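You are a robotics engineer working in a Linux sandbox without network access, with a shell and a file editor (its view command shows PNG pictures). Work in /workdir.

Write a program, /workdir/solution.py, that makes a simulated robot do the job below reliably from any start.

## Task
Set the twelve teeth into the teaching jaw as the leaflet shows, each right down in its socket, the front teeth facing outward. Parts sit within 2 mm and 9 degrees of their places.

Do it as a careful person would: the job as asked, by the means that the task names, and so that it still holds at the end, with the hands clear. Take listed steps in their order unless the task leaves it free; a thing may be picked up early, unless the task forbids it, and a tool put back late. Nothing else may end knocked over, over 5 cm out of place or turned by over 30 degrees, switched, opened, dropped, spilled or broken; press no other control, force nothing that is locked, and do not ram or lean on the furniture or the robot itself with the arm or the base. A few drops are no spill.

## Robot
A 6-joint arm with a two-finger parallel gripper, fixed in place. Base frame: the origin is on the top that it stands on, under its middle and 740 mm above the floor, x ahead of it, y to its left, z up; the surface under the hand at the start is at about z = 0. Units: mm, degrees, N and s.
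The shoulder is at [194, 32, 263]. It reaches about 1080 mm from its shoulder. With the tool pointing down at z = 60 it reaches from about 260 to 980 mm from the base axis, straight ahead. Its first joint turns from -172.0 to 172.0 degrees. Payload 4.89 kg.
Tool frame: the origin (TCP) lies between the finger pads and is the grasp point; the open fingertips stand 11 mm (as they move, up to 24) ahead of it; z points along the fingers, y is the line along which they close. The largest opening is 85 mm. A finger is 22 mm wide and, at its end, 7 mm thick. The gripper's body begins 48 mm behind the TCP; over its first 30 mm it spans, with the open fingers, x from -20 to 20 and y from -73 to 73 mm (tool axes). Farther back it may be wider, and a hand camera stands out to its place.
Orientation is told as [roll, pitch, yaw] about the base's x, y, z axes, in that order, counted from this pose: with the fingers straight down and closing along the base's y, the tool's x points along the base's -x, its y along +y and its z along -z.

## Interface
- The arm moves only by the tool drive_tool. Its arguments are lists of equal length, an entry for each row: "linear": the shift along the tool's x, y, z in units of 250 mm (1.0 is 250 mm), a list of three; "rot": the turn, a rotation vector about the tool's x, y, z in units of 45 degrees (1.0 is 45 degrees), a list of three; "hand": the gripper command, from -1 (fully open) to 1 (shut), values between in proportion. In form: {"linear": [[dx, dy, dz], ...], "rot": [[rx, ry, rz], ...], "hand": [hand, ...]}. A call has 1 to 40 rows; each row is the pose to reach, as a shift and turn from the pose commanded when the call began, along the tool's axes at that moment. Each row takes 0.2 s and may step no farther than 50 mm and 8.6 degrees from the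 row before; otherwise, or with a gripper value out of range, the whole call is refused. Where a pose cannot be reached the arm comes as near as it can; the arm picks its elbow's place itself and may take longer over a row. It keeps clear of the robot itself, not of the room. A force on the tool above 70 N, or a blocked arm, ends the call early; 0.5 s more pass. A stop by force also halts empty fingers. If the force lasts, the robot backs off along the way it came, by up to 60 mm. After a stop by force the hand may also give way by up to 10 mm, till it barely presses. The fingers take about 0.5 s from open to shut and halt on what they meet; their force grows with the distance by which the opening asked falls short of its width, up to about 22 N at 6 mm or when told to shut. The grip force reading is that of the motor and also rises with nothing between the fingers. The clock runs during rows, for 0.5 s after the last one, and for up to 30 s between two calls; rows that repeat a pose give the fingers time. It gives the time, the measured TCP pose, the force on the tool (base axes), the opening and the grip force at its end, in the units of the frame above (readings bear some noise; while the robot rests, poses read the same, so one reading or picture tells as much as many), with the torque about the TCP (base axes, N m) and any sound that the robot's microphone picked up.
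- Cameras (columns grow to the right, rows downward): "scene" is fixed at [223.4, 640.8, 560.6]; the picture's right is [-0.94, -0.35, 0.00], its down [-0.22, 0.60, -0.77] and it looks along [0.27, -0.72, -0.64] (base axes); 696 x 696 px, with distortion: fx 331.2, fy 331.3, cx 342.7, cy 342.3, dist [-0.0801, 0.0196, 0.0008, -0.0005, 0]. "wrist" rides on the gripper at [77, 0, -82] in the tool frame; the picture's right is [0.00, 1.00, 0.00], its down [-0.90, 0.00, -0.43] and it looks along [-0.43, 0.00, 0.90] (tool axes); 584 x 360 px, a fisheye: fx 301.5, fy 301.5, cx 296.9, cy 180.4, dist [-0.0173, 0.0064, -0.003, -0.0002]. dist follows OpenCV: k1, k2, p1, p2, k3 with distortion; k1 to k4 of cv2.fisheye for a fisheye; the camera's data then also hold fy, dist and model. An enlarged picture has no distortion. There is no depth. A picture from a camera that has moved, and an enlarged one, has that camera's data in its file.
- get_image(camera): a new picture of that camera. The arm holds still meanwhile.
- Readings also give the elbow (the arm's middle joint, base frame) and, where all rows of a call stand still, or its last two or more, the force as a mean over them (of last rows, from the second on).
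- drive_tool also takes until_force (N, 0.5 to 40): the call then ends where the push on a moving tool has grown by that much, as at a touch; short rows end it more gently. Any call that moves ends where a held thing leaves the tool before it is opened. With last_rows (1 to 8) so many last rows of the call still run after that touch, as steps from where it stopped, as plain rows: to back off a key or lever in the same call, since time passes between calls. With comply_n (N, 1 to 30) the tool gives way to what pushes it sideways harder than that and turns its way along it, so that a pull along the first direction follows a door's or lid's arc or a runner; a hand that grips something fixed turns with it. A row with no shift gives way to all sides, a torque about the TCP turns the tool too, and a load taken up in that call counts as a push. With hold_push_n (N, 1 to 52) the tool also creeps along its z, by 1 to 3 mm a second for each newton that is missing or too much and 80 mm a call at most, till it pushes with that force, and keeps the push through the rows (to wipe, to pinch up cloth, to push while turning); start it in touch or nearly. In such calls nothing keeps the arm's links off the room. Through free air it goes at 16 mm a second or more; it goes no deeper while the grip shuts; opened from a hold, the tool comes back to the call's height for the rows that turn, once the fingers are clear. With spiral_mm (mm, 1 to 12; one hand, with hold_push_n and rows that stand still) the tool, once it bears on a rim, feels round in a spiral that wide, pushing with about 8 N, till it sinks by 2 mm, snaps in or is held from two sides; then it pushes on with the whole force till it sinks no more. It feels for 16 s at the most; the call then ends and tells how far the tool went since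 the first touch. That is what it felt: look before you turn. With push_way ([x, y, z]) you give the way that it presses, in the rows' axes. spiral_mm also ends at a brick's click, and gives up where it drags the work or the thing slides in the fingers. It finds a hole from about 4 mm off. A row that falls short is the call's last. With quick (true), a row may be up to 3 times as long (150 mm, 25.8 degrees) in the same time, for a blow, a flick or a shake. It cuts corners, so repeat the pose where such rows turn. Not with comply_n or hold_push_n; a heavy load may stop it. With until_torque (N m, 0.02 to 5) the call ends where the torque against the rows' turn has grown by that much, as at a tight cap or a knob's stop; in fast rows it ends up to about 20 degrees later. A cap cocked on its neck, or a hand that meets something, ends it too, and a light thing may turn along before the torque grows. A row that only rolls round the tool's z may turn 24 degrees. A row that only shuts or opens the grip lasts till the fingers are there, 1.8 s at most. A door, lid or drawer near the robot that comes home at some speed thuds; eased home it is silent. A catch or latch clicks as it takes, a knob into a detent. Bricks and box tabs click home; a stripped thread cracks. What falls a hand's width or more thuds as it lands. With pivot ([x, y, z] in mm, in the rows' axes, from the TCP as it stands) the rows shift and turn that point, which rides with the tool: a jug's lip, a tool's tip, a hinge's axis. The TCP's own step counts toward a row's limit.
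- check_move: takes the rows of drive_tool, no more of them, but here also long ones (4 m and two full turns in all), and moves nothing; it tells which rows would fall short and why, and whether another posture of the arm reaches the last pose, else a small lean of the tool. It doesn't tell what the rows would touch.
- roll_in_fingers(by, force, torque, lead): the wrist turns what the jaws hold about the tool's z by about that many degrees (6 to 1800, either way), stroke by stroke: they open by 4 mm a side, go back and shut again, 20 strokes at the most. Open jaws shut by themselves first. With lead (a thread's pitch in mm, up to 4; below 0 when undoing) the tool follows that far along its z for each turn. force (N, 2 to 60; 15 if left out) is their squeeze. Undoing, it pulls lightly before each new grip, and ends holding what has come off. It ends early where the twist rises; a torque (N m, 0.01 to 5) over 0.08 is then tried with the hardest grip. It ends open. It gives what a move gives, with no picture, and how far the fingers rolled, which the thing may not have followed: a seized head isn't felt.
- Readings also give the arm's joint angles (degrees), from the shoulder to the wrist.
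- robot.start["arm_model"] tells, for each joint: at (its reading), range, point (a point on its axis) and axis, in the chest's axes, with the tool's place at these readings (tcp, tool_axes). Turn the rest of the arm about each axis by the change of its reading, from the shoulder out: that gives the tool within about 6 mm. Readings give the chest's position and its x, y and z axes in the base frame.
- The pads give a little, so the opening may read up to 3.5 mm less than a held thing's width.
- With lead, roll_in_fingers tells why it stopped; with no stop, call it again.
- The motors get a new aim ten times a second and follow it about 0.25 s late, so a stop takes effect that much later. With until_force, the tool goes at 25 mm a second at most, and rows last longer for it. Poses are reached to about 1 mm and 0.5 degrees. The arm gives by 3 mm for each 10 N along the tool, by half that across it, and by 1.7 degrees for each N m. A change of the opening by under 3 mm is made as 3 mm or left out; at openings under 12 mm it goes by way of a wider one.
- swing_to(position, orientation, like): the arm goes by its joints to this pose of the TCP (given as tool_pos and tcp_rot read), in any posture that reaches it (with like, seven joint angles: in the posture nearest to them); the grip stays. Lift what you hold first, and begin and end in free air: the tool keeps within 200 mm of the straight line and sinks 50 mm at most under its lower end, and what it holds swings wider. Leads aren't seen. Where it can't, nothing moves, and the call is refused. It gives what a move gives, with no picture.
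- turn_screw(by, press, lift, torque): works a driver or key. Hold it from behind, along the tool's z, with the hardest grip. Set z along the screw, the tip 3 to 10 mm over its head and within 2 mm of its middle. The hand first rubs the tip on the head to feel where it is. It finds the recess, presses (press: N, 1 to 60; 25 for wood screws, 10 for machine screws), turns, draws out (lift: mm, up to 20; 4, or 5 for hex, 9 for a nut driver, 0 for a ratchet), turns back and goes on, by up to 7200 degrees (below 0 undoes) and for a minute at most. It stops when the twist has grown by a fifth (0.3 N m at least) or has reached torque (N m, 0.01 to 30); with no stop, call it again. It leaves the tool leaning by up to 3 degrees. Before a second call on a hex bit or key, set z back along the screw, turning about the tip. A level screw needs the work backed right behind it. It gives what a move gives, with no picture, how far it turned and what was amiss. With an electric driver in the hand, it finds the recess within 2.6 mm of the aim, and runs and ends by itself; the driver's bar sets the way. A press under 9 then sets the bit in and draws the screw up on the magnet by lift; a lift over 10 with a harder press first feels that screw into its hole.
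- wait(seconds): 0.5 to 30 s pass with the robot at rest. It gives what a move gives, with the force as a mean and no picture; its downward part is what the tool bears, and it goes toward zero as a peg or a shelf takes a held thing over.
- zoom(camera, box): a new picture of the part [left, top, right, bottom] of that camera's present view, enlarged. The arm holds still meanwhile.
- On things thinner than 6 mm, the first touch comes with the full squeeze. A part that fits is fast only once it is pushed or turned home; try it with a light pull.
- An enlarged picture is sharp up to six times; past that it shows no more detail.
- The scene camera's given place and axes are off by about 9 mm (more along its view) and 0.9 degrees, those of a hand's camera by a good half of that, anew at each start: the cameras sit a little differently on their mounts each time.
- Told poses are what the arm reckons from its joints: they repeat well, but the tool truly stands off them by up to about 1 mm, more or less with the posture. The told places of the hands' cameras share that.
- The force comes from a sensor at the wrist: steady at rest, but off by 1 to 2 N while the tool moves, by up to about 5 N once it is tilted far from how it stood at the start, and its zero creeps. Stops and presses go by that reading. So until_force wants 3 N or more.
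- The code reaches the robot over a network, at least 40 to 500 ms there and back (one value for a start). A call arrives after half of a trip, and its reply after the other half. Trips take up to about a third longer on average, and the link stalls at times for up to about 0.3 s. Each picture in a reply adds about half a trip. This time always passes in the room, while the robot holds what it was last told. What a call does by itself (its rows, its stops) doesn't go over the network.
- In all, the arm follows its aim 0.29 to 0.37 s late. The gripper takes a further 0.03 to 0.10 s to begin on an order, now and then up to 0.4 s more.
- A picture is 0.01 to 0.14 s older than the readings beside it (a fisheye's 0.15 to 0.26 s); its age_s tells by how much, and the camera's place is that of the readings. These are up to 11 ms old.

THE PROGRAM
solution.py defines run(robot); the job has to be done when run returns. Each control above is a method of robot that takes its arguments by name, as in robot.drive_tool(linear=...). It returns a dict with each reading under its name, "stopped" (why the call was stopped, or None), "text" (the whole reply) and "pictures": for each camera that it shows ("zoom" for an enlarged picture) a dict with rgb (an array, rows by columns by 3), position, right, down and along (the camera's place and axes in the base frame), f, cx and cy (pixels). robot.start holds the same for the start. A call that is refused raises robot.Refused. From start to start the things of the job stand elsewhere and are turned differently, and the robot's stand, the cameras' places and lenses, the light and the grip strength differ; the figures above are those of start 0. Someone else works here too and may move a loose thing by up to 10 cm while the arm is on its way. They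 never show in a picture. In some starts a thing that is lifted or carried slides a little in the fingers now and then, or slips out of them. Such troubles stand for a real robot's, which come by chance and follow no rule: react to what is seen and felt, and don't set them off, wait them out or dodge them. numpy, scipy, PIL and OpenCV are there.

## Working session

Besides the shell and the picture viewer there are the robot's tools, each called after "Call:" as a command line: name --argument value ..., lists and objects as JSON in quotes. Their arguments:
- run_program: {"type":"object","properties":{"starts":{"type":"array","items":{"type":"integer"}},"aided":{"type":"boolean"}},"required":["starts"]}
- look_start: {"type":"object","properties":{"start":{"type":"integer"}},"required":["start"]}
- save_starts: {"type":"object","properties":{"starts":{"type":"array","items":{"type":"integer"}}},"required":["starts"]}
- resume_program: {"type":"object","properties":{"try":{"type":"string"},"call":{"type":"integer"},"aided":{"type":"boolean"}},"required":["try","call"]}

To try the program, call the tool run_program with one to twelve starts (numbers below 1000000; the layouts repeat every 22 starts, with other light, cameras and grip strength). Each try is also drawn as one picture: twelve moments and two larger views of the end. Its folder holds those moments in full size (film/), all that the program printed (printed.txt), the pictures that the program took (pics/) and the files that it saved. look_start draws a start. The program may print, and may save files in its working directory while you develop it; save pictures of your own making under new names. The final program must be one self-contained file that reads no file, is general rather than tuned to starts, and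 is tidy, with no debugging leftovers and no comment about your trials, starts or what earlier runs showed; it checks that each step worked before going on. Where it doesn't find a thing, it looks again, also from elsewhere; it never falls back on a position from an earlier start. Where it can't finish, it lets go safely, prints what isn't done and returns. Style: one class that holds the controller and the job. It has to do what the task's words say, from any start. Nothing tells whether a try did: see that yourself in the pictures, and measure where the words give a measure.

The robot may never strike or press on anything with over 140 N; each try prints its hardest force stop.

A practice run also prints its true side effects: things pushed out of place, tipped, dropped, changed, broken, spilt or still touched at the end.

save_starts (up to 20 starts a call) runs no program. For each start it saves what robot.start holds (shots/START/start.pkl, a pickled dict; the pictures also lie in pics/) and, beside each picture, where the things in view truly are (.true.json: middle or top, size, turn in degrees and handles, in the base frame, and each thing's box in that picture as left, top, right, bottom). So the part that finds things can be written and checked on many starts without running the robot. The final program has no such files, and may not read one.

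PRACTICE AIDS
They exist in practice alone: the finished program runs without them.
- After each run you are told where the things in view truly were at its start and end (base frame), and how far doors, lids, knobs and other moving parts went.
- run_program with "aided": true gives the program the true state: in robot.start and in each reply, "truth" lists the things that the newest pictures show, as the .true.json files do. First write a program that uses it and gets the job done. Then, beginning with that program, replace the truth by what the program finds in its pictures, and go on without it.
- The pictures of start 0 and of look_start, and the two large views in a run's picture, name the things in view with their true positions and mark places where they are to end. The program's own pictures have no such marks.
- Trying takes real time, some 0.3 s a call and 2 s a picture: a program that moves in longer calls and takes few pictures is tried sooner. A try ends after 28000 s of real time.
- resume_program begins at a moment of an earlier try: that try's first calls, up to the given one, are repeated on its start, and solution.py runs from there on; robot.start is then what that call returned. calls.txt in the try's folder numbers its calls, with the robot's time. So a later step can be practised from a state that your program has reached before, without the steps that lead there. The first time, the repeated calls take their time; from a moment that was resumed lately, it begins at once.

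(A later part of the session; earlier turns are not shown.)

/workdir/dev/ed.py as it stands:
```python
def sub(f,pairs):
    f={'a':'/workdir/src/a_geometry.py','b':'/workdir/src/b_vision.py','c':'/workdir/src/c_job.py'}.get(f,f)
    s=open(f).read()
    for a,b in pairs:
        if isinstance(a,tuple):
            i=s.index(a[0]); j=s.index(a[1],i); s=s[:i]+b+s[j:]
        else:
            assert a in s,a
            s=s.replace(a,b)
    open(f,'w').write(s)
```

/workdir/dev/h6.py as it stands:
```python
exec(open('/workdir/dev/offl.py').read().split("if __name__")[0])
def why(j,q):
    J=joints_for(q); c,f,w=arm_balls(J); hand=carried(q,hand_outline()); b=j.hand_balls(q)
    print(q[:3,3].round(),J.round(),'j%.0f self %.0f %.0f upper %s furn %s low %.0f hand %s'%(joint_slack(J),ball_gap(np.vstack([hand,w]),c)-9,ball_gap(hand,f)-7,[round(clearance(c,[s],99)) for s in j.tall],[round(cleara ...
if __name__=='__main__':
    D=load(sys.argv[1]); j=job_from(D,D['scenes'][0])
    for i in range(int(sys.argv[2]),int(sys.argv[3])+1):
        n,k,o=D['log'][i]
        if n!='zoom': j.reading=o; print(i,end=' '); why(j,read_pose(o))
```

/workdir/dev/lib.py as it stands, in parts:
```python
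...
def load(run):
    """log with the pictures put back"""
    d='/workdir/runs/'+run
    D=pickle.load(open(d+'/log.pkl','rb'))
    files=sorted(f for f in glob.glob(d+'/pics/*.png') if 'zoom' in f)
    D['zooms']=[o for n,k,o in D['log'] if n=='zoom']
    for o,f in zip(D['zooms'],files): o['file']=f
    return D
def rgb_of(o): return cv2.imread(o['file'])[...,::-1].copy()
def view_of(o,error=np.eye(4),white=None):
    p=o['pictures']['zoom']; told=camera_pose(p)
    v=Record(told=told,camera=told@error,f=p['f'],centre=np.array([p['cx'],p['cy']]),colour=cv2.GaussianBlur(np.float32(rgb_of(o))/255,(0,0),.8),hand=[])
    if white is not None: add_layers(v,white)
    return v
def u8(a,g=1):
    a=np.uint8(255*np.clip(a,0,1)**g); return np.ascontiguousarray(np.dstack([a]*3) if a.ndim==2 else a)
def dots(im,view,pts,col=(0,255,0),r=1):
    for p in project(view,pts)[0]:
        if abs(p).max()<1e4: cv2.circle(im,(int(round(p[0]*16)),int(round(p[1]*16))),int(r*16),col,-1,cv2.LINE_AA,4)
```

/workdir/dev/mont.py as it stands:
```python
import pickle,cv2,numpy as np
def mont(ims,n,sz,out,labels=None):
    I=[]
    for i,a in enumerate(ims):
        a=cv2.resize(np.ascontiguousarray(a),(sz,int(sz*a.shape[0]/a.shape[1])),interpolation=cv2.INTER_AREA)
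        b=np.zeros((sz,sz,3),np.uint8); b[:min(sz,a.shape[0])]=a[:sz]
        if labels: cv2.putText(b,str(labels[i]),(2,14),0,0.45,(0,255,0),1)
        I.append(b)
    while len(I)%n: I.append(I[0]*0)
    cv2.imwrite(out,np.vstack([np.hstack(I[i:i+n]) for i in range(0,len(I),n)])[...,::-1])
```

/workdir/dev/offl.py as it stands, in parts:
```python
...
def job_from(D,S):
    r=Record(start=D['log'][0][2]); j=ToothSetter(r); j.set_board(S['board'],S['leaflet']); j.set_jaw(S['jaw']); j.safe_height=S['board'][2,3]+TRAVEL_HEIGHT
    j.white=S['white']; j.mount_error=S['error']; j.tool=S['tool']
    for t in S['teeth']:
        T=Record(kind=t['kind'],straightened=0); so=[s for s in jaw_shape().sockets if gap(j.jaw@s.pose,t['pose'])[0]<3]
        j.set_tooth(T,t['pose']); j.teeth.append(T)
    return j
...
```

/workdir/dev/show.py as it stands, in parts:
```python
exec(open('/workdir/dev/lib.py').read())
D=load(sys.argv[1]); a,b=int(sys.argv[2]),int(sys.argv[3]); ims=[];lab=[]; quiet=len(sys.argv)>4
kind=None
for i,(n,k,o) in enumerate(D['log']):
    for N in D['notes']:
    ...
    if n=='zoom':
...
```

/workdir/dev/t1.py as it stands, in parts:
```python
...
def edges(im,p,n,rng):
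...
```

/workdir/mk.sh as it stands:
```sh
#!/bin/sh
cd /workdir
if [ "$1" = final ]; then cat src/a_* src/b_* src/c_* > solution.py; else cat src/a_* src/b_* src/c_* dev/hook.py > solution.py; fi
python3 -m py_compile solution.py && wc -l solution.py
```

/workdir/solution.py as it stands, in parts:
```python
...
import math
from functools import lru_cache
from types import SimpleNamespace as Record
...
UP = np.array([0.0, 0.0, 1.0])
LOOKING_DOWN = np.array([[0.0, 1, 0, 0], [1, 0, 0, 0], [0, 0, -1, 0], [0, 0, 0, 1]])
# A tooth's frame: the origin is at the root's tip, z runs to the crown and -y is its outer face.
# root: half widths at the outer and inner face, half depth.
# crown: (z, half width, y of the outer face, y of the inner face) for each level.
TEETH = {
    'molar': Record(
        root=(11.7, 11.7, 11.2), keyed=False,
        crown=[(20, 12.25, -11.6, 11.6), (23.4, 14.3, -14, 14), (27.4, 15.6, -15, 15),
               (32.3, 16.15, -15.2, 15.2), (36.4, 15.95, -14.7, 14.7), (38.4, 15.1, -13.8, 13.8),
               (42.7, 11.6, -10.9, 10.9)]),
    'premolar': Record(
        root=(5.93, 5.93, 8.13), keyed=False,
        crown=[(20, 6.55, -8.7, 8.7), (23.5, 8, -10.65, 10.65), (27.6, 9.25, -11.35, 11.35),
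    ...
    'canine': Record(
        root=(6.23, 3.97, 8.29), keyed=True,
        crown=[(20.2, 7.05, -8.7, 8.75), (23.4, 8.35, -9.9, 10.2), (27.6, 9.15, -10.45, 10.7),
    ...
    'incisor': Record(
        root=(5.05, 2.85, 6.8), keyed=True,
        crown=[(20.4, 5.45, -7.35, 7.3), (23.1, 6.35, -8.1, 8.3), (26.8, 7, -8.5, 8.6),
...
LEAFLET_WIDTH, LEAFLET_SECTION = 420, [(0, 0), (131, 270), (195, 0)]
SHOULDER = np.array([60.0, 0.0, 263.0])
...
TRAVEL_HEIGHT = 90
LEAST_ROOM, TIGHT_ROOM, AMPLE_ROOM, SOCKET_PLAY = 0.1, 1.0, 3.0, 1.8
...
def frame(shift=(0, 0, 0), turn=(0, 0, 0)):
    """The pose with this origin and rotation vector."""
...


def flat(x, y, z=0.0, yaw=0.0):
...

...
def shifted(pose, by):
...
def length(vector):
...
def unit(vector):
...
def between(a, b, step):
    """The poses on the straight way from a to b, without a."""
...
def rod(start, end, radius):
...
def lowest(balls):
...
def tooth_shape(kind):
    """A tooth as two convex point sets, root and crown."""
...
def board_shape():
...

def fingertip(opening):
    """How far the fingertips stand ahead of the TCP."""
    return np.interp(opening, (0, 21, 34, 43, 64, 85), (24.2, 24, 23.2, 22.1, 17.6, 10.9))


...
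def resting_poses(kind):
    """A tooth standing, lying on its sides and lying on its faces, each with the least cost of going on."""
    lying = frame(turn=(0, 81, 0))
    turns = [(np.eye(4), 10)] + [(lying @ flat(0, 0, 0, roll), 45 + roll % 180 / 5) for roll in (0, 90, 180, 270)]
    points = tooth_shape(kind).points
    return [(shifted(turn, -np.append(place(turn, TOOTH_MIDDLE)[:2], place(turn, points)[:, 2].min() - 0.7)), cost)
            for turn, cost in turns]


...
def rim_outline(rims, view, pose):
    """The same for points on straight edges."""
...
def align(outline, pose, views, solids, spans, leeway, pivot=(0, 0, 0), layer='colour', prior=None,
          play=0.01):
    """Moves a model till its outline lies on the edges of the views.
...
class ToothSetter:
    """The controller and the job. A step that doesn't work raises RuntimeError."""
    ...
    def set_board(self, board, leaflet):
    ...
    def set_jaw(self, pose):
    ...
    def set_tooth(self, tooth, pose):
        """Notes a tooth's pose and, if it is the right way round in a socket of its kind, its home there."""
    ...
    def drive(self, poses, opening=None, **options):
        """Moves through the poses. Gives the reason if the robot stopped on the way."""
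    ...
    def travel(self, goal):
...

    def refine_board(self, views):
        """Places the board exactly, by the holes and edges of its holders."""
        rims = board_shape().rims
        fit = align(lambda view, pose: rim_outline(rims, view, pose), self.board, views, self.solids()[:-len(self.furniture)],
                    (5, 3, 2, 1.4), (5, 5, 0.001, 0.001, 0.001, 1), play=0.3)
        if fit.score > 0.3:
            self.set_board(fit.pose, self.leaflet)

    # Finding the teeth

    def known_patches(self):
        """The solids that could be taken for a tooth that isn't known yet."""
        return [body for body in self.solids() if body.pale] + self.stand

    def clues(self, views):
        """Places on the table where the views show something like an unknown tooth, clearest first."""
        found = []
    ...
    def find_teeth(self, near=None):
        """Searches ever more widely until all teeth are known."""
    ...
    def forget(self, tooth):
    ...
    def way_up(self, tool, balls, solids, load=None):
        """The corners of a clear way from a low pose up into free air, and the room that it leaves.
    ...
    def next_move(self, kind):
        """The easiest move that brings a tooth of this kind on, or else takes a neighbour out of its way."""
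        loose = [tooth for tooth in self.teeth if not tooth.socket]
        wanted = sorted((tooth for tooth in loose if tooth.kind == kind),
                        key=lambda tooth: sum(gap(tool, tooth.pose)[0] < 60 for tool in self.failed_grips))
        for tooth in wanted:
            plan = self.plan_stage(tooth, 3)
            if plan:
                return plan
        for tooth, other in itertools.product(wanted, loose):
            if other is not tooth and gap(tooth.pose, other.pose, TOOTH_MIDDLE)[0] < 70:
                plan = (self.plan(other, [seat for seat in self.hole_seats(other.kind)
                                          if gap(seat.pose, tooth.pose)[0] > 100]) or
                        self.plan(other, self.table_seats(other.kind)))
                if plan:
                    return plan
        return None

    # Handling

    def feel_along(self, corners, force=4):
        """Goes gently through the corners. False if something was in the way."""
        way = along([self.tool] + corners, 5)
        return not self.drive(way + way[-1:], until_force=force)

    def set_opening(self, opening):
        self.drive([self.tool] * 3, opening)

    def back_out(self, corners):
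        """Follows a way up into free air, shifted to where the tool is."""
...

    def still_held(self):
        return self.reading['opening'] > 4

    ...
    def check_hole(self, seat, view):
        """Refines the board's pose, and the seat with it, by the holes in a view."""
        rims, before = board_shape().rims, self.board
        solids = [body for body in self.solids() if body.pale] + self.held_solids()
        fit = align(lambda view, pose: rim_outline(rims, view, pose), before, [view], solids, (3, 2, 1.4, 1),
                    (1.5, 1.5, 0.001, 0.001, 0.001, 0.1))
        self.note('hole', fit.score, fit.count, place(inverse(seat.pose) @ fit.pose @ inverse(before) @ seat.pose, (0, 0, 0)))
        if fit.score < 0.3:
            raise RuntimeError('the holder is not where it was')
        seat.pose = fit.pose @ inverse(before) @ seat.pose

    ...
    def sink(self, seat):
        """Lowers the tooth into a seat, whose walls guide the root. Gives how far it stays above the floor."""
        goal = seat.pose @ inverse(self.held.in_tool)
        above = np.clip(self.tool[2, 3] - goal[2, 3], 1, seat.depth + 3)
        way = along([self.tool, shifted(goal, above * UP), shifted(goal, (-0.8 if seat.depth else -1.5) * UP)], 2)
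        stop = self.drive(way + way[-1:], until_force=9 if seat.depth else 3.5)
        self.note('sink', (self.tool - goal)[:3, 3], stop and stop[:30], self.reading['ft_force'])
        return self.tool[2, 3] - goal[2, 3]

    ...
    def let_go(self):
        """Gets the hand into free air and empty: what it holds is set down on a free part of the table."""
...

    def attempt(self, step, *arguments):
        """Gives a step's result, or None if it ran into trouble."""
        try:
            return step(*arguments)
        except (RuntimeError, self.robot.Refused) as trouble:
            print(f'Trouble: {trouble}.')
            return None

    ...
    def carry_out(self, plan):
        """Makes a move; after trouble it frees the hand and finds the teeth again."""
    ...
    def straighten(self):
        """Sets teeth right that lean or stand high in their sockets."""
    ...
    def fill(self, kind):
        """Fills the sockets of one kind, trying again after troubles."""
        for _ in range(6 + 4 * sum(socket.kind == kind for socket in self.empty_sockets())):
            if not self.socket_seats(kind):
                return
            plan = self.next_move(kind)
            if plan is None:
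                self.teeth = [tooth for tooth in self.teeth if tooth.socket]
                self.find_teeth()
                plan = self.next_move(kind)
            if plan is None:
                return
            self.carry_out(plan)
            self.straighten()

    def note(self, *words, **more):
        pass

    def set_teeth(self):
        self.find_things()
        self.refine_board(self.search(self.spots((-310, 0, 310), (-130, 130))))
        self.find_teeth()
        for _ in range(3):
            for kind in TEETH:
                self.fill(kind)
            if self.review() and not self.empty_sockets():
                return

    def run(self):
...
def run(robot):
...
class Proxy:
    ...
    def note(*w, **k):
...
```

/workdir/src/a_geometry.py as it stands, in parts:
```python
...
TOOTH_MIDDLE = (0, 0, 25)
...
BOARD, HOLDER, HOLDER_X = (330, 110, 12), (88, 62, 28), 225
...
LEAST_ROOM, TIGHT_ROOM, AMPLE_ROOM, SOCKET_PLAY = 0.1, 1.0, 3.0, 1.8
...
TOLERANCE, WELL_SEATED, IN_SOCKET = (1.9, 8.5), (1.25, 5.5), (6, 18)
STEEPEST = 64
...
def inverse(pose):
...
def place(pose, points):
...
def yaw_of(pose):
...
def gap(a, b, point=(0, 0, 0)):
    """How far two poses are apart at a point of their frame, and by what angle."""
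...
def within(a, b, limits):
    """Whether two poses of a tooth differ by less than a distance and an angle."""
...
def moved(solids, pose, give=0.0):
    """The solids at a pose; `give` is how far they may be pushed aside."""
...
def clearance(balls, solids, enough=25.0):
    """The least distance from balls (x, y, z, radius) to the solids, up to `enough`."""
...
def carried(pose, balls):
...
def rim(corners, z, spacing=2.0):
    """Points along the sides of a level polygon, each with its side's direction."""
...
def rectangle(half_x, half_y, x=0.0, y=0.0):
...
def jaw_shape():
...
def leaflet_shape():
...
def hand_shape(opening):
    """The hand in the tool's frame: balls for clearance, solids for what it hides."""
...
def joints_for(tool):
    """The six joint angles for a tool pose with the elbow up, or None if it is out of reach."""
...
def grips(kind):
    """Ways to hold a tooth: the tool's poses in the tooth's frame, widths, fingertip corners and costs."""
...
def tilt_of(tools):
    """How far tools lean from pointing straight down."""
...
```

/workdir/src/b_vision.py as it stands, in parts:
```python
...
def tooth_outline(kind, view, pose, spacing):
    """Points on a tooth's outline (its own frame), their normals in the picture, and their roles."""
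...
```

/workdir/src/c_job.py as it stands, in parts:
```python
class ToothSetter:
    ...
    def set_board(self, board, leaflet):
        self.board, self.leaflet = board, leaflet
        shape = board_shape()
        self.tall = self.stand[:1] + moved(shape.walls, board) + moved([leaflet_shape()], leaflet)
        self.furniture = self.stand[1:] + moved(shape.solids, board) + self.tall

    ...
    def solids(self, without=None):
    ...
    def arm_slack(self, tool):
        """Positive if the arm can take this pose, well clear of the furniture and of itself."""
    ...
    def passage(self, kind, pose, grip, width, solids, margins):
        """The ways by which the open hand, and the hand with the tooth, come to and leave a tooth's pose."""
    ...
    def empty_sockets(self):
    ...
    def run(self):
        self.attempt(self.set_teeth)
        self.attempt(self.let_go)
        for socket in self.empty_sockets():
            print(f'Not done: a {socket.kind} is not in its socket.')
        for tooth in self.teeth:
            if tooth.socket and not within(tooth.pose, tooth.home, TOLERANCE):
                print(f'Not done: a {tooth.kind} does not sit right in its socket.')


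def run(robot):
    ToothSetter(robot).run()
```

View /workdir/runs/018_start6/film.png

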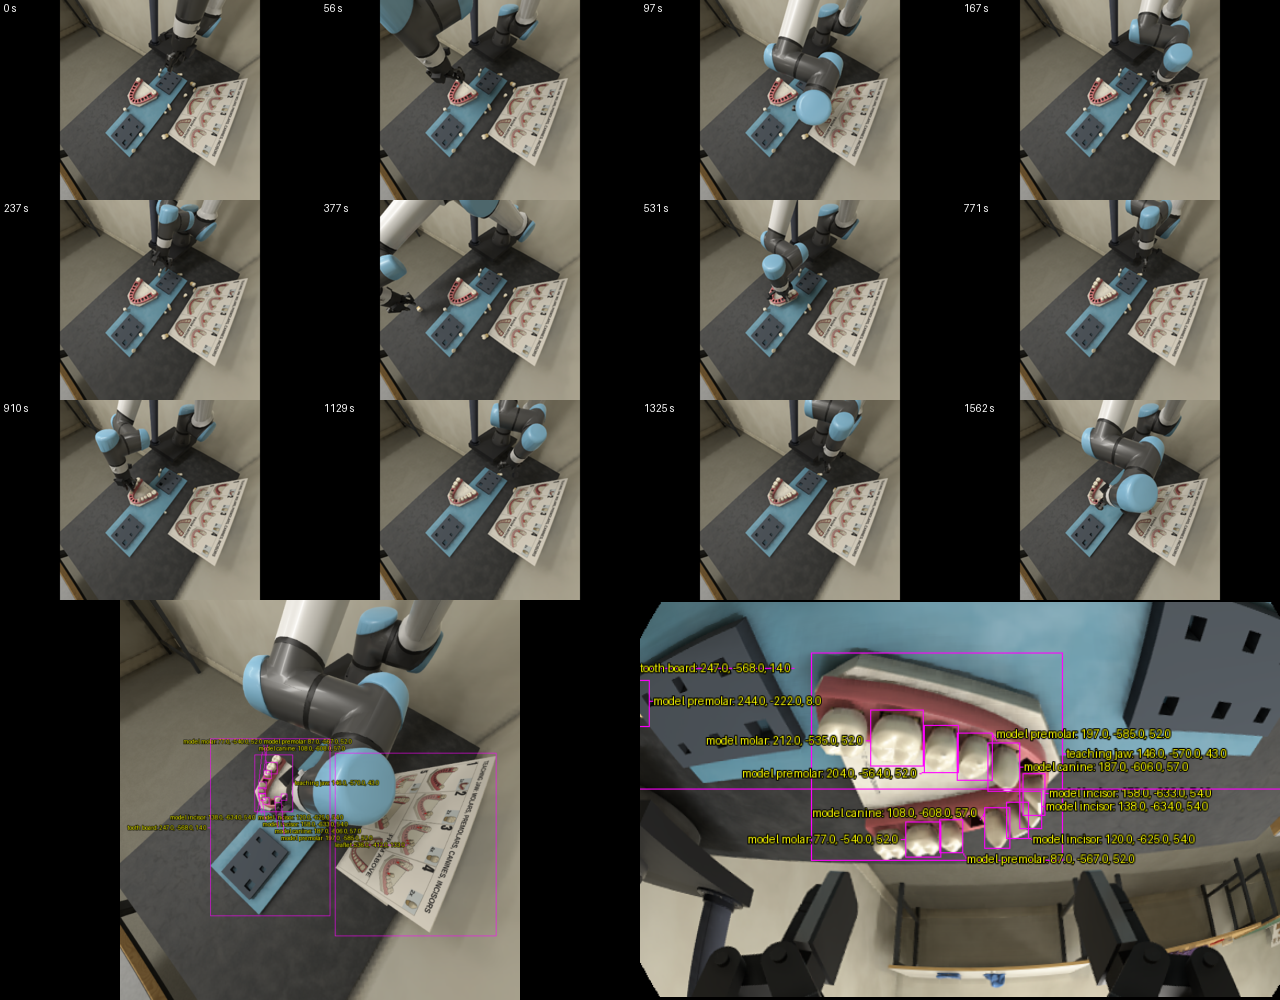

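```bash
cd /workdir && cat > dev/nop.py <<'E'
exec(open('/workdir/dev/h6.py').read().split("\nif __name__")[0])
D=load(sys.argv[1]); j=job_from(D,D['state'] if len(sys.argv)<3 else D['scenes'][int(sys.argv[2])]); ims=[]
print('leaflet in board',(inverse(j.board)@j.leaflet)[:3,3],yaw_of(inverse(j.board)@j.leaflet))
for t in [t for t in j.teeth if not t.socket and (len(sys.argv)<4 or t.kind==sys.argv[3])]:
    print(t.kind,place(inverse(j.board),place(t.pose,TOOTH_MIDDLE)),(inverse(j.board)@t.pose)[:3,2],t.pose[2,:3])
    o=grips(t.kind); T=t.pose@o.poses; sol=j.solids(t)
    u=np.flatnonzero((tilt_of(T)<STEEPEST)&(place(t.pose,o.tips)[...,2].min(1)-j.board[2,3]>LEAST_ROOM))
    r=[(clearance(carried(T[a],hand_shape(round(o.widths[a]+5)).balls),sol),j.arm_slack(T[a]),a) for a in u]
    for key in (lambda x:min(x[:2]),lambda x:x[0]-.02*tilt_of(T[x[2]])):
      for v,w,a in sorted(r,key=key)[-2:]:
        j.reading=dict(opening=o.widths[a]+5); print('%.1f %.1f'%(v,w),o.widths[a].round(),tilt_of(T[a]).round(),j.passage(t.kind,t.pose,o.poses[a],o.widths[a],sol,(13,8,5)) is not None,end=' ')
        if joints_for(T[a]) is not None: why(j,T[a])
    n=[n for n in D['notes'] if n['w'][0] in('found','check') and gap(n['pose'],t.pose)[0]<3][-1]
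    for o in [o for a,k,o in D['log'][:n['call']+1] if a=='zoom'][-3:]:
        v=view_of(o,D['state']['error']); im=u8(np.float32(rgb_of(o))/255,.75); dots(im,v,place(t.pose,tooth_outline(t.kind,v,t.pose,2.)[0]),(0,255,0),1.2)
        dots(im,v,place(j.leaflet,np.linspace((-210,0,0),(210,0,0),140)),(255,0,0),1.2); dots(im,v,place(j.board,rim(rectangle(*BOARD[:2]),12,3)[:,:3]),(255,255,0),1.2); ims.append(im)
mont(ims,min(6,len(ims)),280,'m1.png',range(len(ims)))
E
python3 dev/nop.py 018_start6
```

```text
leaflet in board [-136.86  209.5    -0.  ] 0.7951330502400775
incisor [-295.58  192.42    6.61] [0.99 0.05 0.1 ] [ 0.99 -0.03  0.1 ]
1.2 10.0 47.0 6.0 True [ 413. -253.   24.] [-53.  28. 139. 173.  91. -61.] j22 self 140 83 upper [99, 99, 16, 99] furn [99, 99, 99, 99, 99, 99, 99, 99, 99, 45] low -89 hand [99, 99, 81, 99, 68, 1, 99, 99, 99, 4]
1.2 10.0 47.0 6.0 True [ 415. -253.   25.] [-53.  28. 138. 172.  91. -61.] j23 self 142 83 upper [99, 99, 16, 99] furn [99, 99, 99, 99, 99, 99, 99, 99, 99, 43] low -89 hand [99, 99, 82, 99, 70, 1, 99, 99, 99, 2]
1.2 10.0 47.0 6.0 True [ 413. -253.   24.] [-53.  28. 139. 173.  91. -61.] j22 self 140 83 upper [99, 99, 16, 99] furn [99, 99, 99, 99, 99, 99, 99, 99, 99, 45] low -89 hand [99, 99, 81, 99, 68, 1, 99, 99, 99, 4]
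1.2 10.0 47.0 6.0 True [ 415. -253.   25.] [-53.  28. 138. 172.  91. -61.] j23 self 142 83 upper [99, 99, 16, 99] furn [99, 99, 99, 99, 99, 99, 99, 99, 99, 43] low -89 hand [99, 99, 82, 99, 70, 1, 99, 99, 99, 2]
premolar [-345.91   30.79    8.76] [-0.37  0.91  0.16] [-0.99  0.02  0.16]
-0.1 1.8 46.0 9.0 False [ 241. -221.   27.] [-87.  19. 159. 173.  82. -15.] j2 self 2 105 upper [99, 99, 99, 99] furn [34, 50, 94, 99, 99, 99, 60, 99, 99, 99] low -89 hand [99, 14, 13, 99, 0, 1, 99, 99, 99, 99]
-0.1 1.8 46.0 9.0 False [ 241. -221.   27.] [-87.  19. 159. 173.  82. 165.] j2 self 2 105 upper [99, 99, 99, 99] furn [34, 50, 94, 99, 99, 99, 60, 99, 99, 99] low -89 hand [99, 14, 13, 99, 0, 1, 99, 99, 99, 99]
-0.1 1.8 46.0 9.0 False [ 241. -221.   27.] [-87.  19. 159. 173.  82. -15.] j2 self 2 105 upper [99, 99, 99, 99] furn [34, 50, 94, 99, 99, 99, 60, 99, 99, 99] low -89 hand [99, 14, 13, 99, 0, 1, 99, 99, 99, 99]
-0.1 1.8 46.0 9.0 False [ 241. -221.   27.] [-87.  19. 159. 173.  82. 165.] j2 self 2 105 upper [99, 99, 99, 99] furn [34, 50, 94, 99, 99, 99, 60, 99, 99, 99] low -89 hand [99, 14, 13, 99, 0, 1, 99, 99, 99, 99]
```

View /workdir/m1.png

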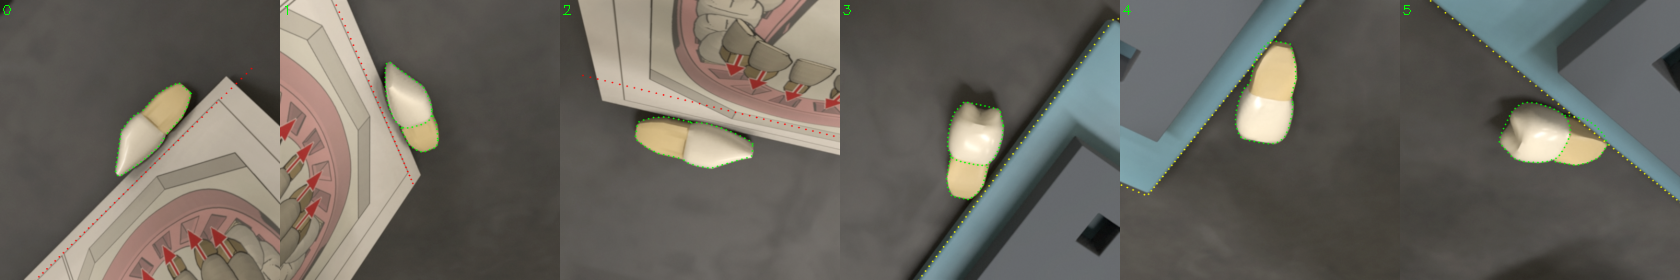

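```bash
cd /workdir && python3 - <<'E'
exec(open('dev/ed.py').read())
sub('a',[("root=(11.7, 11.7, 11.2), keyed=False,","root=(11.7, 11.7, 11.2), keyed=False, lying=81,"),
("8.13), keyed=False,","8.13), keyed=False, lying=81,"),("8.29), keyed=True,","8.29), keyed=True, lying=82,"),("6.8), keyed=True,","6.8), keyed=True, lying=84.5,"),
("# root: half widths at the outer and inner face, half depth.\n","# root: half widths at the outer and inner face, half depth. keyed: it fits one way round only.\n# lying: its tilt when it lies on a level top.\n"),
("lying = frame(turn=(0, 81, 0))","lying = frame(turn=(0, TEETH[kind].lying, 0))"),("min() - 0.7)), cost)","min() - 1)), cost)"),
('def fingertip(opening):','''def leaflet_rim():
    """The lower edge of the leaflet's face and the lower third of its sides."""
    corners = [(side * LEAFLET_WIDTH / 2, *np.multiply(LEAFLET_SECTION[1], part))
               for side, part in ((-1, 0.33), (-1, 0), (1, 0), (1, 0.33))]
    return np.array([[*point, *unit(np.subtract(end, start))] for start, end in zip(corners, corners[1:])
                     for point in rod(start, end, 5)[1:-1, :3]])


def fingertip(opening):'''),
])
sub('c',[
(("    def refine_board(self","    # Finding the teeth"),'''    def refine_board(self, views):
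        """Places the board exactly by the holes of its holders, and the leaflet by its edges."""
        solids = [body for tooth in self.teeth for body in tooth.solids] + self.jaw_solids
        board, leaflet = (align(partial(rim_outline, rims), pose, views, solids, spans, (5, 5, 0.001, 0.001, 0.001, 1),
                                layer=layer, play=0.3) for rims, pose, spans, layer in (
            (board_shape().rims, self.board, (5, 3, 2, 1.4), 'colour'),
            (leaflet_rim(), self.leaflet, (16, 9, 5, 3), 'tooth')))
        self.note('board', board.score, leaflet.score, (inverse(self.leaflet) @ leaflet.pose)[:3, 3])
        self.set_board(board.pose if board.score > 0.3 else self.board,
                       leaflet.pose if leaflet.score > 0.3 else self.leaflet)

'''),
("align(lambda view, pose: rim_outline(rims, view, pose), before,","align(partial(rim_outline, rims), before,"),
("-0.8 if seat.depth else -1.5","-0.8 if seat.depth else -1.8"),
("    # Handling\n",'''    def plan_nudge(self, tooth):
        """Ways for the shut fingers to push a tooth towards open ground, or to drag it there by its top."""
        solids, hand = self.solids(tooth), hand_shape(0).balls
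        body, crown = carried(tooth.pose, tooth_shape(tooth.kind).balls), place(tooth.pose, (0, 0, 30))
        around = [other for other in solids if other.corners[:, 2].max() > lowest(body) + 3]

        def openness(way):
            return (sum(clearance(body + (*(step * way), 0), around, 40) / step for step in (3, 10, 20, 35)) -
                    0.02 * abs(length((crown + 35 * way - SHOULDER)[:2]) - 550) -
                    sum(length(tool[:3, 3] - crown) < 60 and (crown - tool[:3, 3]) @ way > 0 for tool in self.failed_grips))

        ways = sorted((flat(0, 0, 0, yaw)[:3, 0] for yaw in range(0, 360, 20)), key=openness, reverse=True)
        for way, (behind, below), tilt in itertools.product(ways[:9], ((26, 8), (24, 4.5), (2, -2)), (0, 15, 30, 45)):
            tip = np.append((crown - behind * way)[:2], body[:, 2].max() - below)
            for azimuth, roll in itertools.product(range(0, 360, 30), (0, 90, 180, 270) if tilt else (0,)):
                tool = flat(*tip, azimuth) @ frame(turn=(0, tilt, 0)) @ LOOKING_DOWN @ flat(0, 0, -fingertip(0), roll)
                tool = shifted(tool, (tip[2] - lowest(carried(tool, hand))) * UP)
                down = self.way_up(tool, hand, solids + tooth.solids)
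                up = down and down.room > TIGHT_ROOM and self.way_up(shifted(tool, 40 * way), hand, solids)
                if up:
                    return Record(down=down.corners, up=up.corners, drag=below < 0)
        return None

    # Handling
'''),
("    def still_held(self):",'''    def nudge(self, plan):
        self.note('nudge', plan.drag, plan.down[0][:3, 3], plan.up[0][:3, 3], tilt_of(plan.down[0]))
        self.failed_grips.append(plan.down[0])
        self.travel(plan.down[-1])
        self.set_opening(0)
        arrived = self.feel_along(plan.down[::-1])
        if arrived and plan.drag:
            self.drive([self.tool] * 4 + between(self.tool, plan.up[0], 3), hold_push_n=4)
        elif arrived:
            self.feel_along(plan.up[:1])
        self.back_out(plan.up)

    def still_held(self):'''),
(("            plan = self.next_move(kind)\n            if plan is None:\n                self.teeth","    def note"),'''            plan = self.next_move(kind)
            if plan:
                self.carry_out(plan)
                self.straighten()
            elif not self.loosen(kind):
                return

    def loosen(self, kind):
        """Shifts a tooth that cannot be gripped as it lies, or looks for a missing one. False if neither helps."""
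        for tooth in self.loose_teeth(kind):
            plan = self.plan_nudge(tooth)
            if plan:
                self.attempt(self.nudge, plan)
                self.forget(tooth)
                self.let_go()
                self.find_teeth(tooth.pose[:3, 3])
                return True
        self.teeth = [tooth for tooth in self.teeth if tooth.socket]
        self.find_teeth()
        return bool(self.next_move(kind) or any(map(self.plan_nudge, self.loose_teeth(kind))))

'''),
("    def attempt(self",'''    def loose_teeth(self, *kinds):
        return [tooth for tooth in self.teeth if not tooth.socket and tooth.kind in kinds]

    def attempt(self'''),
(("        loose = [tooth for tooth in self.teeth if not tooth.socket]\n        wanted","                        key=lambda tooth: sum(gap"),"        wanted = sorted(self.loose_teeth(kind),\n"),
("itertools.product(wanted, loose)","itertools.product(wanted, self.loose_teeth(*TEETH))"),
])
sub('a',[("import lru_cache","import lru_cache, partial")])
E
cat > dev/harness.py <<'E'
# usage: python3 dev/harness.py RUN SCENE 'code using j' ; builds a solution.py that starts from a stored state
import sys,pickle,subprocess
D=pickle.load(open('/workdir/runs/%s/log.pkl'%sys.argv[1],'rb')); S=D['state'] if sys.argv[2]=='end' else D['scenes'][int(sys.argv[2])]
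subprocess.run(['/workdir/mk.sh'])
open('/workdir/solution.py','a').write('''
def _set(j):
    S=pickle.loads(%r)
    j.set_board(S['board'],S['leaflet']); j.set_jaw(S['jaw']); j.safe_height=S['board'][2,3]+TRAVEL_HEIGHT; j.white=S['white']; j.mount_error=S['error']
    for t in S['teeth']:
        T=Record(kind=t['kind'],straightened=0); j.set_tooth(T,t['pose']); j.teeth.append(T)
    near=lambda x,y: min(j.teeth,key=lambda t:length(place(t.pose,TOOTH_MIDDLE)[:2]-(x,y)))
    exec(%r,dict(globals(),j=j,near=near))
ToothSetter.set_teeth=_set
'''%(pickle.dumps(S),sys.argv[3]))
E
python3 dev/harness.py 018_start6 0 '
j.refine_board(j.search(j.spots((-310, 0), (130,))))
for xy in ((244,-222),(412,-255)):
    t=near(*xy); p=j.plan_nudge(t)
    if p: j.nudge(p); j.forget(t); j.let_go(); j.find_teeth(t.pose[:3,3])
    else: print("no nudge")
'
```

```text
1764 solution.py
```

Call:
run_program --starts '[6]' --aided true

```text
start 6: the program ran to its end; ended at 117 s after 43 calls; force stops 0; side effects: none; picture: runs/019_start6/film.png
truly, at the start (base frame, mm): teaching jaw middle [146.0, -569.0, 43.0], turned 2.0 degrees; model incisor middle [140.0, -361.0, 36.0], turned -156.0 degrees; model incisor middle [365.0, -543.0, 24.0], turned 7.0 degrees; model incisor middle [412.0, -255.0, 6.0], turned 121.0 degrees; model incisor middle [120.0, -323.0, 36.0], turned 162.0 degrees; model canine middle [378.0, -833.0, 39.0], turned -41.0 degrees; model canine middle [358.0, -495.0, 18.0], turned -178.0 degrees; model premolar middle [388.0, -354.0, 22.0], turned -13.0 degrees; model premolar middle [244.0, -222.0, 8.0], turned 28.0 degrees; model premolar middle [159.0, -712.0, 34.0], turned 71.0 degrees; model premolar middle [347.0, -745.0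, 34.0], turned 70.0 degrees; model molar middle [374.0, -228.0, 14.0], turned -178.0 degrees; model molar middle [461.0, -653.0, 14.0], turned 66.0 degrees; tooth board middle [247.0, -568.0, 14.0], turned -85.0 degrees; leaflet middle [536.0, -412.0, 133.0], turned -83.0 degrees
truly, at the end (base frame, mm): teaching jaw middle [146.0, -569.0, 43.0], turned 2.0 degrees; model incisor middle [140.0, -361.0, 36.0], turned -156.0 degrees; model incisor middle [365.0, -543.0, 24.0], turned 7.0 degrees; model incisor middle [412.0, -255.0, 6.0], turned 121.0 degrees; model incisor middle [120.0, -323.0, 36.0], turned 162.0 degrees; model canine middle [378.0, -833.0, 39.0], turned -41.0 degrees; model canine middle [358.0, -495.0, 18.0], turned -178.0 degrees; model premolar middle [388.0, -354.0, 22.0], turned -13.0 degrees; model premolar middle [238.0, -226.0, 8.0], turned 11.0 degrees; model premolar middle [159.0, -712.0, 34.0], turned 71.0 degrees; model premolar middle [347.0, -745.0, 34.0], turned 70.0 degrees; model molar middle [374.0, -228.0, 14.0], turned -178.0 degrees; model molar middle [461.0, -653.0, 14.0], turned 66.0 degrees; leaflet middle [538.0, -413.0, 133.0], turned -83.0 degrees; tooth board middle [247.0, -568.0, 14.0], turned -85.0 degrees
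Not done: a molar is not in its socket.
Not done: a molar is not in its socket.
Not done: a premolar is not in its socket.
Not done: a premolar is not in its socket.
Not done: a premolar is not in its socket.
Not done: a premolar is not in its socket.
Not done: a canine is not in its socket.
Not done: a canine is not in its socket.
Not done: a incisor is not in its socket.
Not done: a incisor is not in its socket.
Not done: a incisor is not in its socket.
Not done: a incisor is not in its socket.
cpu 3 seated 0
```

```bash
cd /workdir; cat runs/019_start6/notes.txt
```

```text
4 board 0.81 0.04 (-0.00 4.84 0.00)
4 nudge True (247.70 -226.09 47.64) (254.64 -186.70 47.64) 15.00
26 found premolar 0.68 0.25 3
26 nudge False (414.75 -230.51 35.00) (407.80 -269.90 35.00) 15.00
43 found incisor 0.79 0.31 3
43 PRINT Not done: a molar is not in its socket.
43 PRINT Not done: a molar is not in its socket.
43 PRINT Not done: a premolar is not in its socket.
43 PRINT Not done: a premolar is not in its socket.
43 PRINT Not done: a premolar is not in its socket.
43 PRINT Not done: a premolar is not in its socket.
43 PRINT Not done: a canine is not in its socket.
43 PRINT Not done: a canine is not in its socket.
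43 PRINT Not done: a incisor is not in its socket.
43 PRINT Not done: a incisor is not in its socket.
43 PRINT Not done: a incisor is not in its socket.
43 PRINT Not done: a incisor is not in its socket.
```

```bash
cd /workdir; python3 dev/show.py 019_start6 5 34 | cut -c1-130 | grep -v " 85.[0-9] "; python3 - <<'E'
exec(open('/workdir/dev/lib.py').read())
D=load('019_start6')
for n,k,o in D['log']:
    if 'hold_push_n' in k: print(o['text'][-400:])
E
```

```text
8 drive 3  [248.3, -225.9, 118.0] [-14.8, 0.1, 149.9] 0.0 [0.1, 0.8, -0.1] 
9 drive 19 4 [247.5, -225.9, 47.2] [-15.3, 0.2, 149.9] 0.0 [0.6, 1.0, 0.3] 
10 drive 18  [254.9, -185.6, 43.6] [-15.2, -0.1, 150.2] 0.0 [0.6, -0.1, -0.3] 
11 drive 10  [249.3, -195.8, 114.2] [-15.2, -0.1, 150.2] 0.0 [0.8, 0.3, -0.6] 
12 drive 1 15 [249.3, -195.7, 119.5] [-15.2, -0.1, 150.2] 0.0 [0.5, 0.2, -0.3] 
13 drive 20  [226.4, -265.1, 254.6] [-8.1, 21.7, -124.2] 0.0 [1.7, 0.5, -0.6] 
14 drive 8  [218.2, -269.8, 297.7] [0.6, 25.5, -98.9] 0.0 [1.6, 0.2, -0.6] 
29 drive 3  [414.6, -230.2, 118.7] [0.4, -15.2, -59.8] 0.0 [-0.9, 0.3, 0.1] 
30 drive 20 4 [414.8, -230.4, 40.1] [-0.2, -14.8, -60.2] 0.0 [-0.1, 0.3, -0.1] stopped in row 19: the force on the tool changed by
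31 drive 12  [414.6, -230.0, 123.7] [-0.2, -14.8, -60.2] 0.0 [-0.3, 0.1, 0.0] 
32 drive 19  [389.9, -265.7, 297.7] [0.8, 25.7, -119.3] 0.0 [1.4, 1.1, -1.0] 
 29.5
tool_pos: [254.9, -185.6, 43.6]
tcp_rot: [-15.2, -0.1, 150.2]
ft_force: [0.6, -0.1, -0.3]
ft_torque: [0.02, 0.07, 0.04]
opening: 0.0
grasp_force: 21.8
joint angles: [-83.2, 10.3, 0.0, 157.2, 155.1, 81.1, 125.6]
elbow: [76.0, -74.9, 681.1]
joints allow a turn about the tool's z of: [50.0, -300.0]
chest position: [0.2, 0.0, 262.9]
chest axes: [[1.0, 0.0, 0.0], [0.0, 1.0, 0.0], [0.0, 0.0, 1.0]]
```

```bash
cd /workdir && python3 - <<'E'
exec(open('dev/ed.py').read())
sub('a',[("((-1, 0.33), (-1, 0), (1, 0), (1, 0.33))","((1, 0.33), (1, 0), (-1, 0), (-1, 0.33))")])
sub('c',[("towards open ground, or to drag it there by its top.","towards open ground, or None."),
("        for way, (behind, below), tilt in itertools.product(ways[:9], ((26, 8), (24, 4.5), (2, -2)), (0, 15, 30, 45)):",
 "        for way, below, behind, tilt in itertools.product(ways[:12], (9, 5), (19, 22, 26, 34), (0, 15, 30, 45)):"),
("self.way_up(shifted(tool, 40 * way), hand, solids)","self.way_up(shifted(tool, (behind + 10) * way), hand, solids)"),
(", drag=below < 0)",")"),("plan.drag, ",""),
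(("        arrived = self.feel_along(plan.down","        self.back_out(plan.up)"),"        if self.feel_along(plan.down[::-1]):\n            self.feel_along(plan.up[:1])\n"),
("moved([leaflet_shape()], leaflet)","moved([leaflet_shape()], leaflet, -1)"),
(("        for socket in self.empty_sockets():\n            print","\n\ndef run(robot)"),'''        right = [tooth.socket for tooth in self.teeth if tooth.socket and within(tooth.pose, tooth.home, TOLERANCE)]
        missing = [socket.kind for socket in jaw_shape().sockets if not any(socket is other for other in right)]
        if missing:
            print(f'Not done, not right in their sockets: {", ".join(missing)}.')
'''),
])
E
python3 dev/harness.py 018_start6 0 '
j.refine_board(j.search(j.spots((-310, 0), (130,))))
for xy in ((244,-222),(412,-255)):
    t=near(*xy); p=j.plan_nudge(t)
    if p: j.nudge(p); j.forget(t); j.let_go(); j.find_teeth(t.pose[:3,3]); p=j.plan_stage(j.teeth[-1],3); print(p and p.cost)
    else: print("no nudge")
'
```

```text
1760 solution.py
```

Call:
run_program --starts '[6]' --aided true

```text
start 6: the program ran to its end; ended at 195 s after 79 calls; force stops 0; side effects: none; picture: runs/020_start6/film.png
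truly, at the start (base frame, mm): teaching jaw middle [146.0, -569.0, 43.0], turned 2.0 degrees; model incisor middle [140.0, -361.0, 36.0], turned -156.0 degrees; model incisor middle [365.0, -543.0, 24.0], turned 7.0 degrees; model incisor middle [412.0, -255.0, 6.0], turned 121.0 degrees; model incisor middle [120.0, -323.0, 36.0], turned 162.0 degrees; model canine middle [378.0, -833.0, 39.0], turned -41.0 degrees; model canine middle [358.0, -495.0, 18.0], turned -178.0 degrees; model premolar middle [388.0, -354.0, 22.0], turned -13.0 degrees; model premolar middle [244.0, -222.0, 8.0], turned 28.0 degrees; model premolar middle [159.0, -712.0, 34.0], turned 71.0 degrees; model premolar middle [347.0, -745.0, 34.0], turned 70.0 degrees; model molar middle [374.0, -228.0, 14.0], turned -178.0 degrees; model molar middle [461.0, -653.0, 14.0], turned 66.0 degrees; tooth board middle [247.0, -568.0, 14.0], turned -85.0 degrees; leaflet middle [536.0, -412.0, 133.0], turned -83.0 degrees
truly, at the end (base frame, mm): teaching jaw middle [146.0, -569.0, 43.0], turned 2.0 degrees; model incisor middle [140.0, -361.0, 36.0], turned -156.0 degrees; model incisor middle [365.0, -543.0, 24.0], turned 7.0 degrees; model incisor middle [412.0, -256.0, 6.0], turned 122.0 degrees; model incisor middle [120.0, -323.0, 36.0], turned 162.0 degrees; model canine middle [378.0, -833.0, 39.0], turned -41.0 degrees; model canine middle [358.0, -495.0, 18.0], turned -178.0 degrees; model premolar middle [388.0, -354.0, 22.0], turned -13.0 degrees; model premolar middle [244.0, -212.0, 8.0], turned 39.0 degrees; model premolar middle [159.0, -712.0, 34.0], turned 71.0 degrees; model premolar middle [347.0, -745.0, 34.0], turned 70.0 degrees; model molar middle [374.0, -228.0,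 14.0], turned -178.0 degrees; model molar middle [461.0, -653.0, 14.0], turned 66.0 degrees; leaflet middle [536.0, -412.0, 133.0], turned -83.0 degrees; tooth board middle [247.0, -568.0, 14.0], turned -85.0 degrees
Trouble: row 1 steps farther than a row can; nothing moved.
51.19429320749913
None
Not done, not right in their sockets: molar, molar, premolar, premolar, premolar, premolar, canine, canine, in
cpu 11 seated 0
```

```bash
cd /workdir; cat runs/020_start6/notes.txt
```

```text
4 board 0.80 0.88 (10.24 -4.00 0.00)
4 nudge (254.14 -237.41 41.77) (259.18 -208.85 41.77) 15.00
22 PRINT Trouble: row 1 steps farther than a row can; nothing moved.
56 found premolar 0.43 0.09 5
56 PRINT 51.19429320749913
56 nudge (406.19 -236.77 38.24) (401.15 -265.33 38.24) 30.00
77 found incisor 0.82 0.37 3
77 PRINT None
78 PRINT Not done, not right in their sockets: molar, molar, premolar, premolar, premolar, premolar, canine, canine, incisor, incisor, incisor, incisor.
```

```bash
cd /workdir; sed -i "s/D\['state'\] if len(sys.argv)<3 else/D['state'] if len(sys.argv)<3 or sys.argv[2]=='end' else/; s/(len(sys.argv)<4 or t.kind==sys.argv\[3\])/(len(sys.argv)<4 or length(place(t.pose,TOOTH_MIDDLE)[:2]-eval(sys.argv[3]))<20)/" dev/nop.py; python3 dev/nop.py 020_start6 end 412,-256;  python3 dev/show.py 020_start6 18 56 q
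```

```text
leaflet in board [-126.51  205.69    0.  ] 1.4261207642036895
incisor [-294.43  192.62    6.49] [0.99 0.07 0.09] [ 0.99 -0.06  0.09]
-3.8 10.0 47.0 6.0 False [ 415. -254.   24.] [-54.  28. 139. 173.  89. -63.] j22 self 139 87 upper [99, 99, 18, 99] furn [99, 99, 99, 99, 99, 99, 99, 99, 99, 41] low -89 hand [99, 99, 79, 99, 68, 1, 99, 99, 99, -4]
-2.1 10.0 47.0 6.0 False [ 413. -254.   24.] [-54.  28. 139. 173.  89. -64.] j22 self 138 87 upper [99, 99, 19, 99] furn [99, 99, 99, 99, 99, 99, 99, 99, 99, 42] low -89 hand [99, 99, 78, 99, 67, 1, 99, 99, 99, -2]
-3.8 10.0 47.0 6.0 False [ 415. -254.   24.] [-54.  28. 139. 173.  89. -63.] j22 self 139 87 upper [99, 99, 18, 99] furn [99, 99, 99, 99, 99, 99, 99, 99, 99, 41] low -89 hand [99, 99, 79, 99, 68, 1, 99, 99, 99, -4]
-2.1 10.0 47.0 6.0 False [ 413. -254.   24.] [-54.  28. 139. 173.  89. -64.] j22 self 138 87 upper [99, 99, 19, 99] furn [99, 99, 99, 99, 99, 99, 99, 99, 99, 42] low -89 hand [99, 99, 78, 99, 67, 1, 99, 99, 99, -2]
```

View /workdir/m1.png

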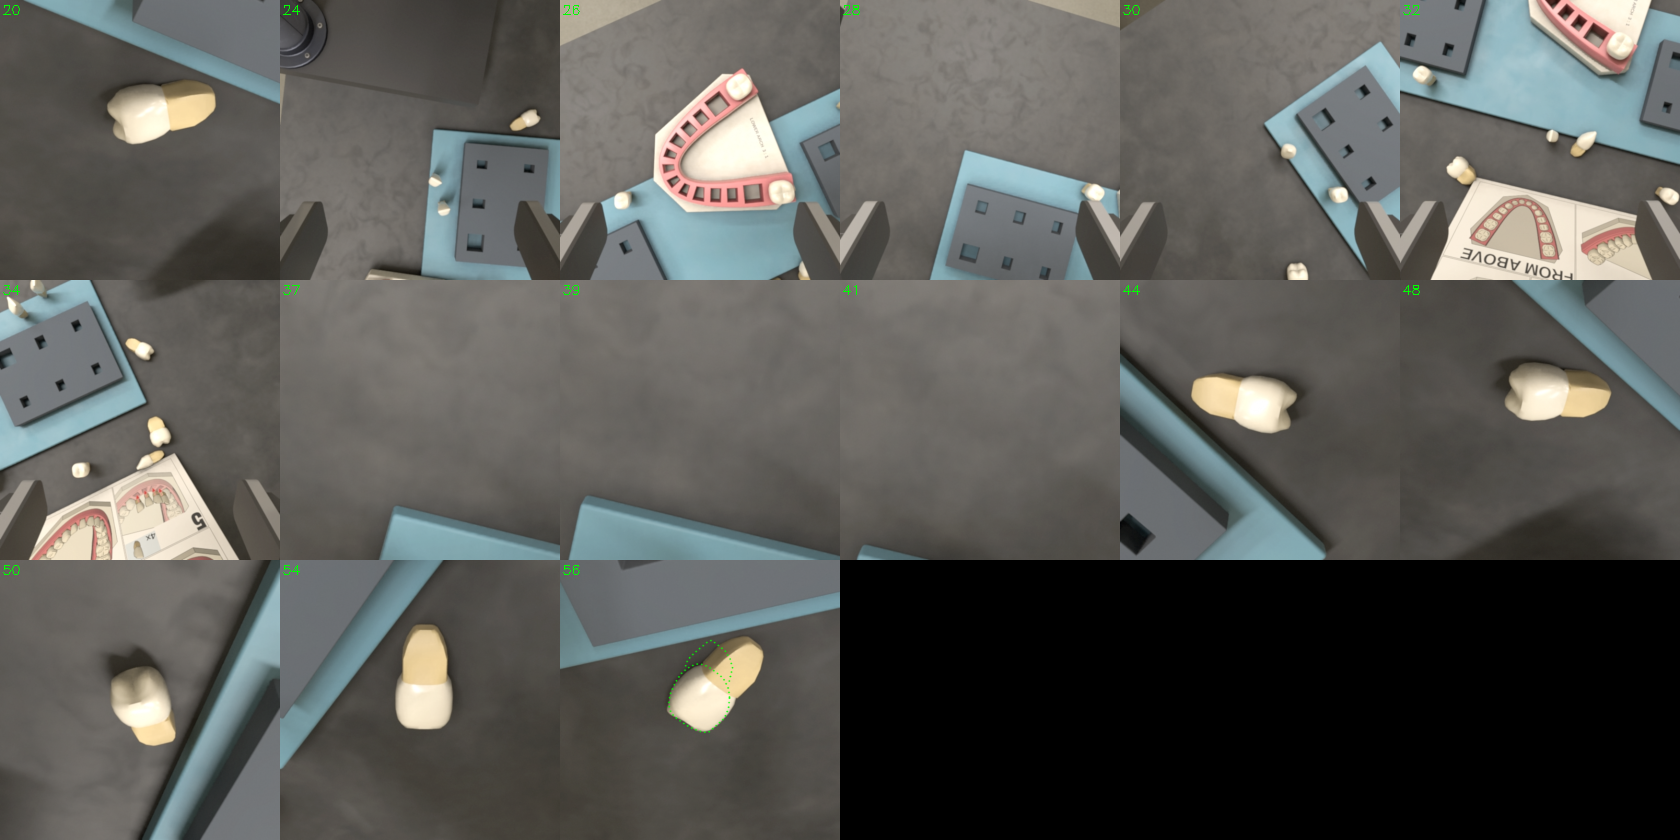

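```bash
cd /workdir; cat > dev/lay.py <<'E'
exec(open('/workdir/dev/lib.py').read())
D=load(sys.argv[1]); S=D['state']; idx=[int(a) for a in sys.argv[2:]]; print(S['white'])
V=[view_of(D['log'][i][2],S['error'],S['white']) for i in idx]
for v in V: print(np.percentile(v.colour.reshape(-1,3),[10,50,99.5],axis=0).round(2).tolist())
mont([u8(v.colour) for v in V]+[u8(np.dstack([v.tooth,v.root,v.root*0])) for v in V],len(V),min(300,1680//len(V)),'m1.png',idx*2)
E
python3 dev/lay.py 020_start6 26 28 37 44 50 56
```

```text
[0.89 0.82 0.69]
[[0.28, 0.27, 0.25], [0.4, 0.4, 0.38], [1.0, 1.0, 0.94]]
[[0.28, 0.28, 0.26], [0.38, 0.37, 0.35], [0.68, 0.75, 0.79]]
[[0.26, 0.25, 0.23], [0.34, 0.33, 0.31], [0.45, 0.62, 0.66]]
[[0.15, 0.16, 0.15], [0.25, 0.24, 0.22], [1.0, 1.0, 0.9]]
[[0.14, 0.16, 0.15], [0.31, 0.29, 0.28], [1.0, 1.0, 0.88]]
[[0.18, 0.17, 0.15], [0.22, 0.21, 0.19], [1.0, 0.93, 0.79]]
```

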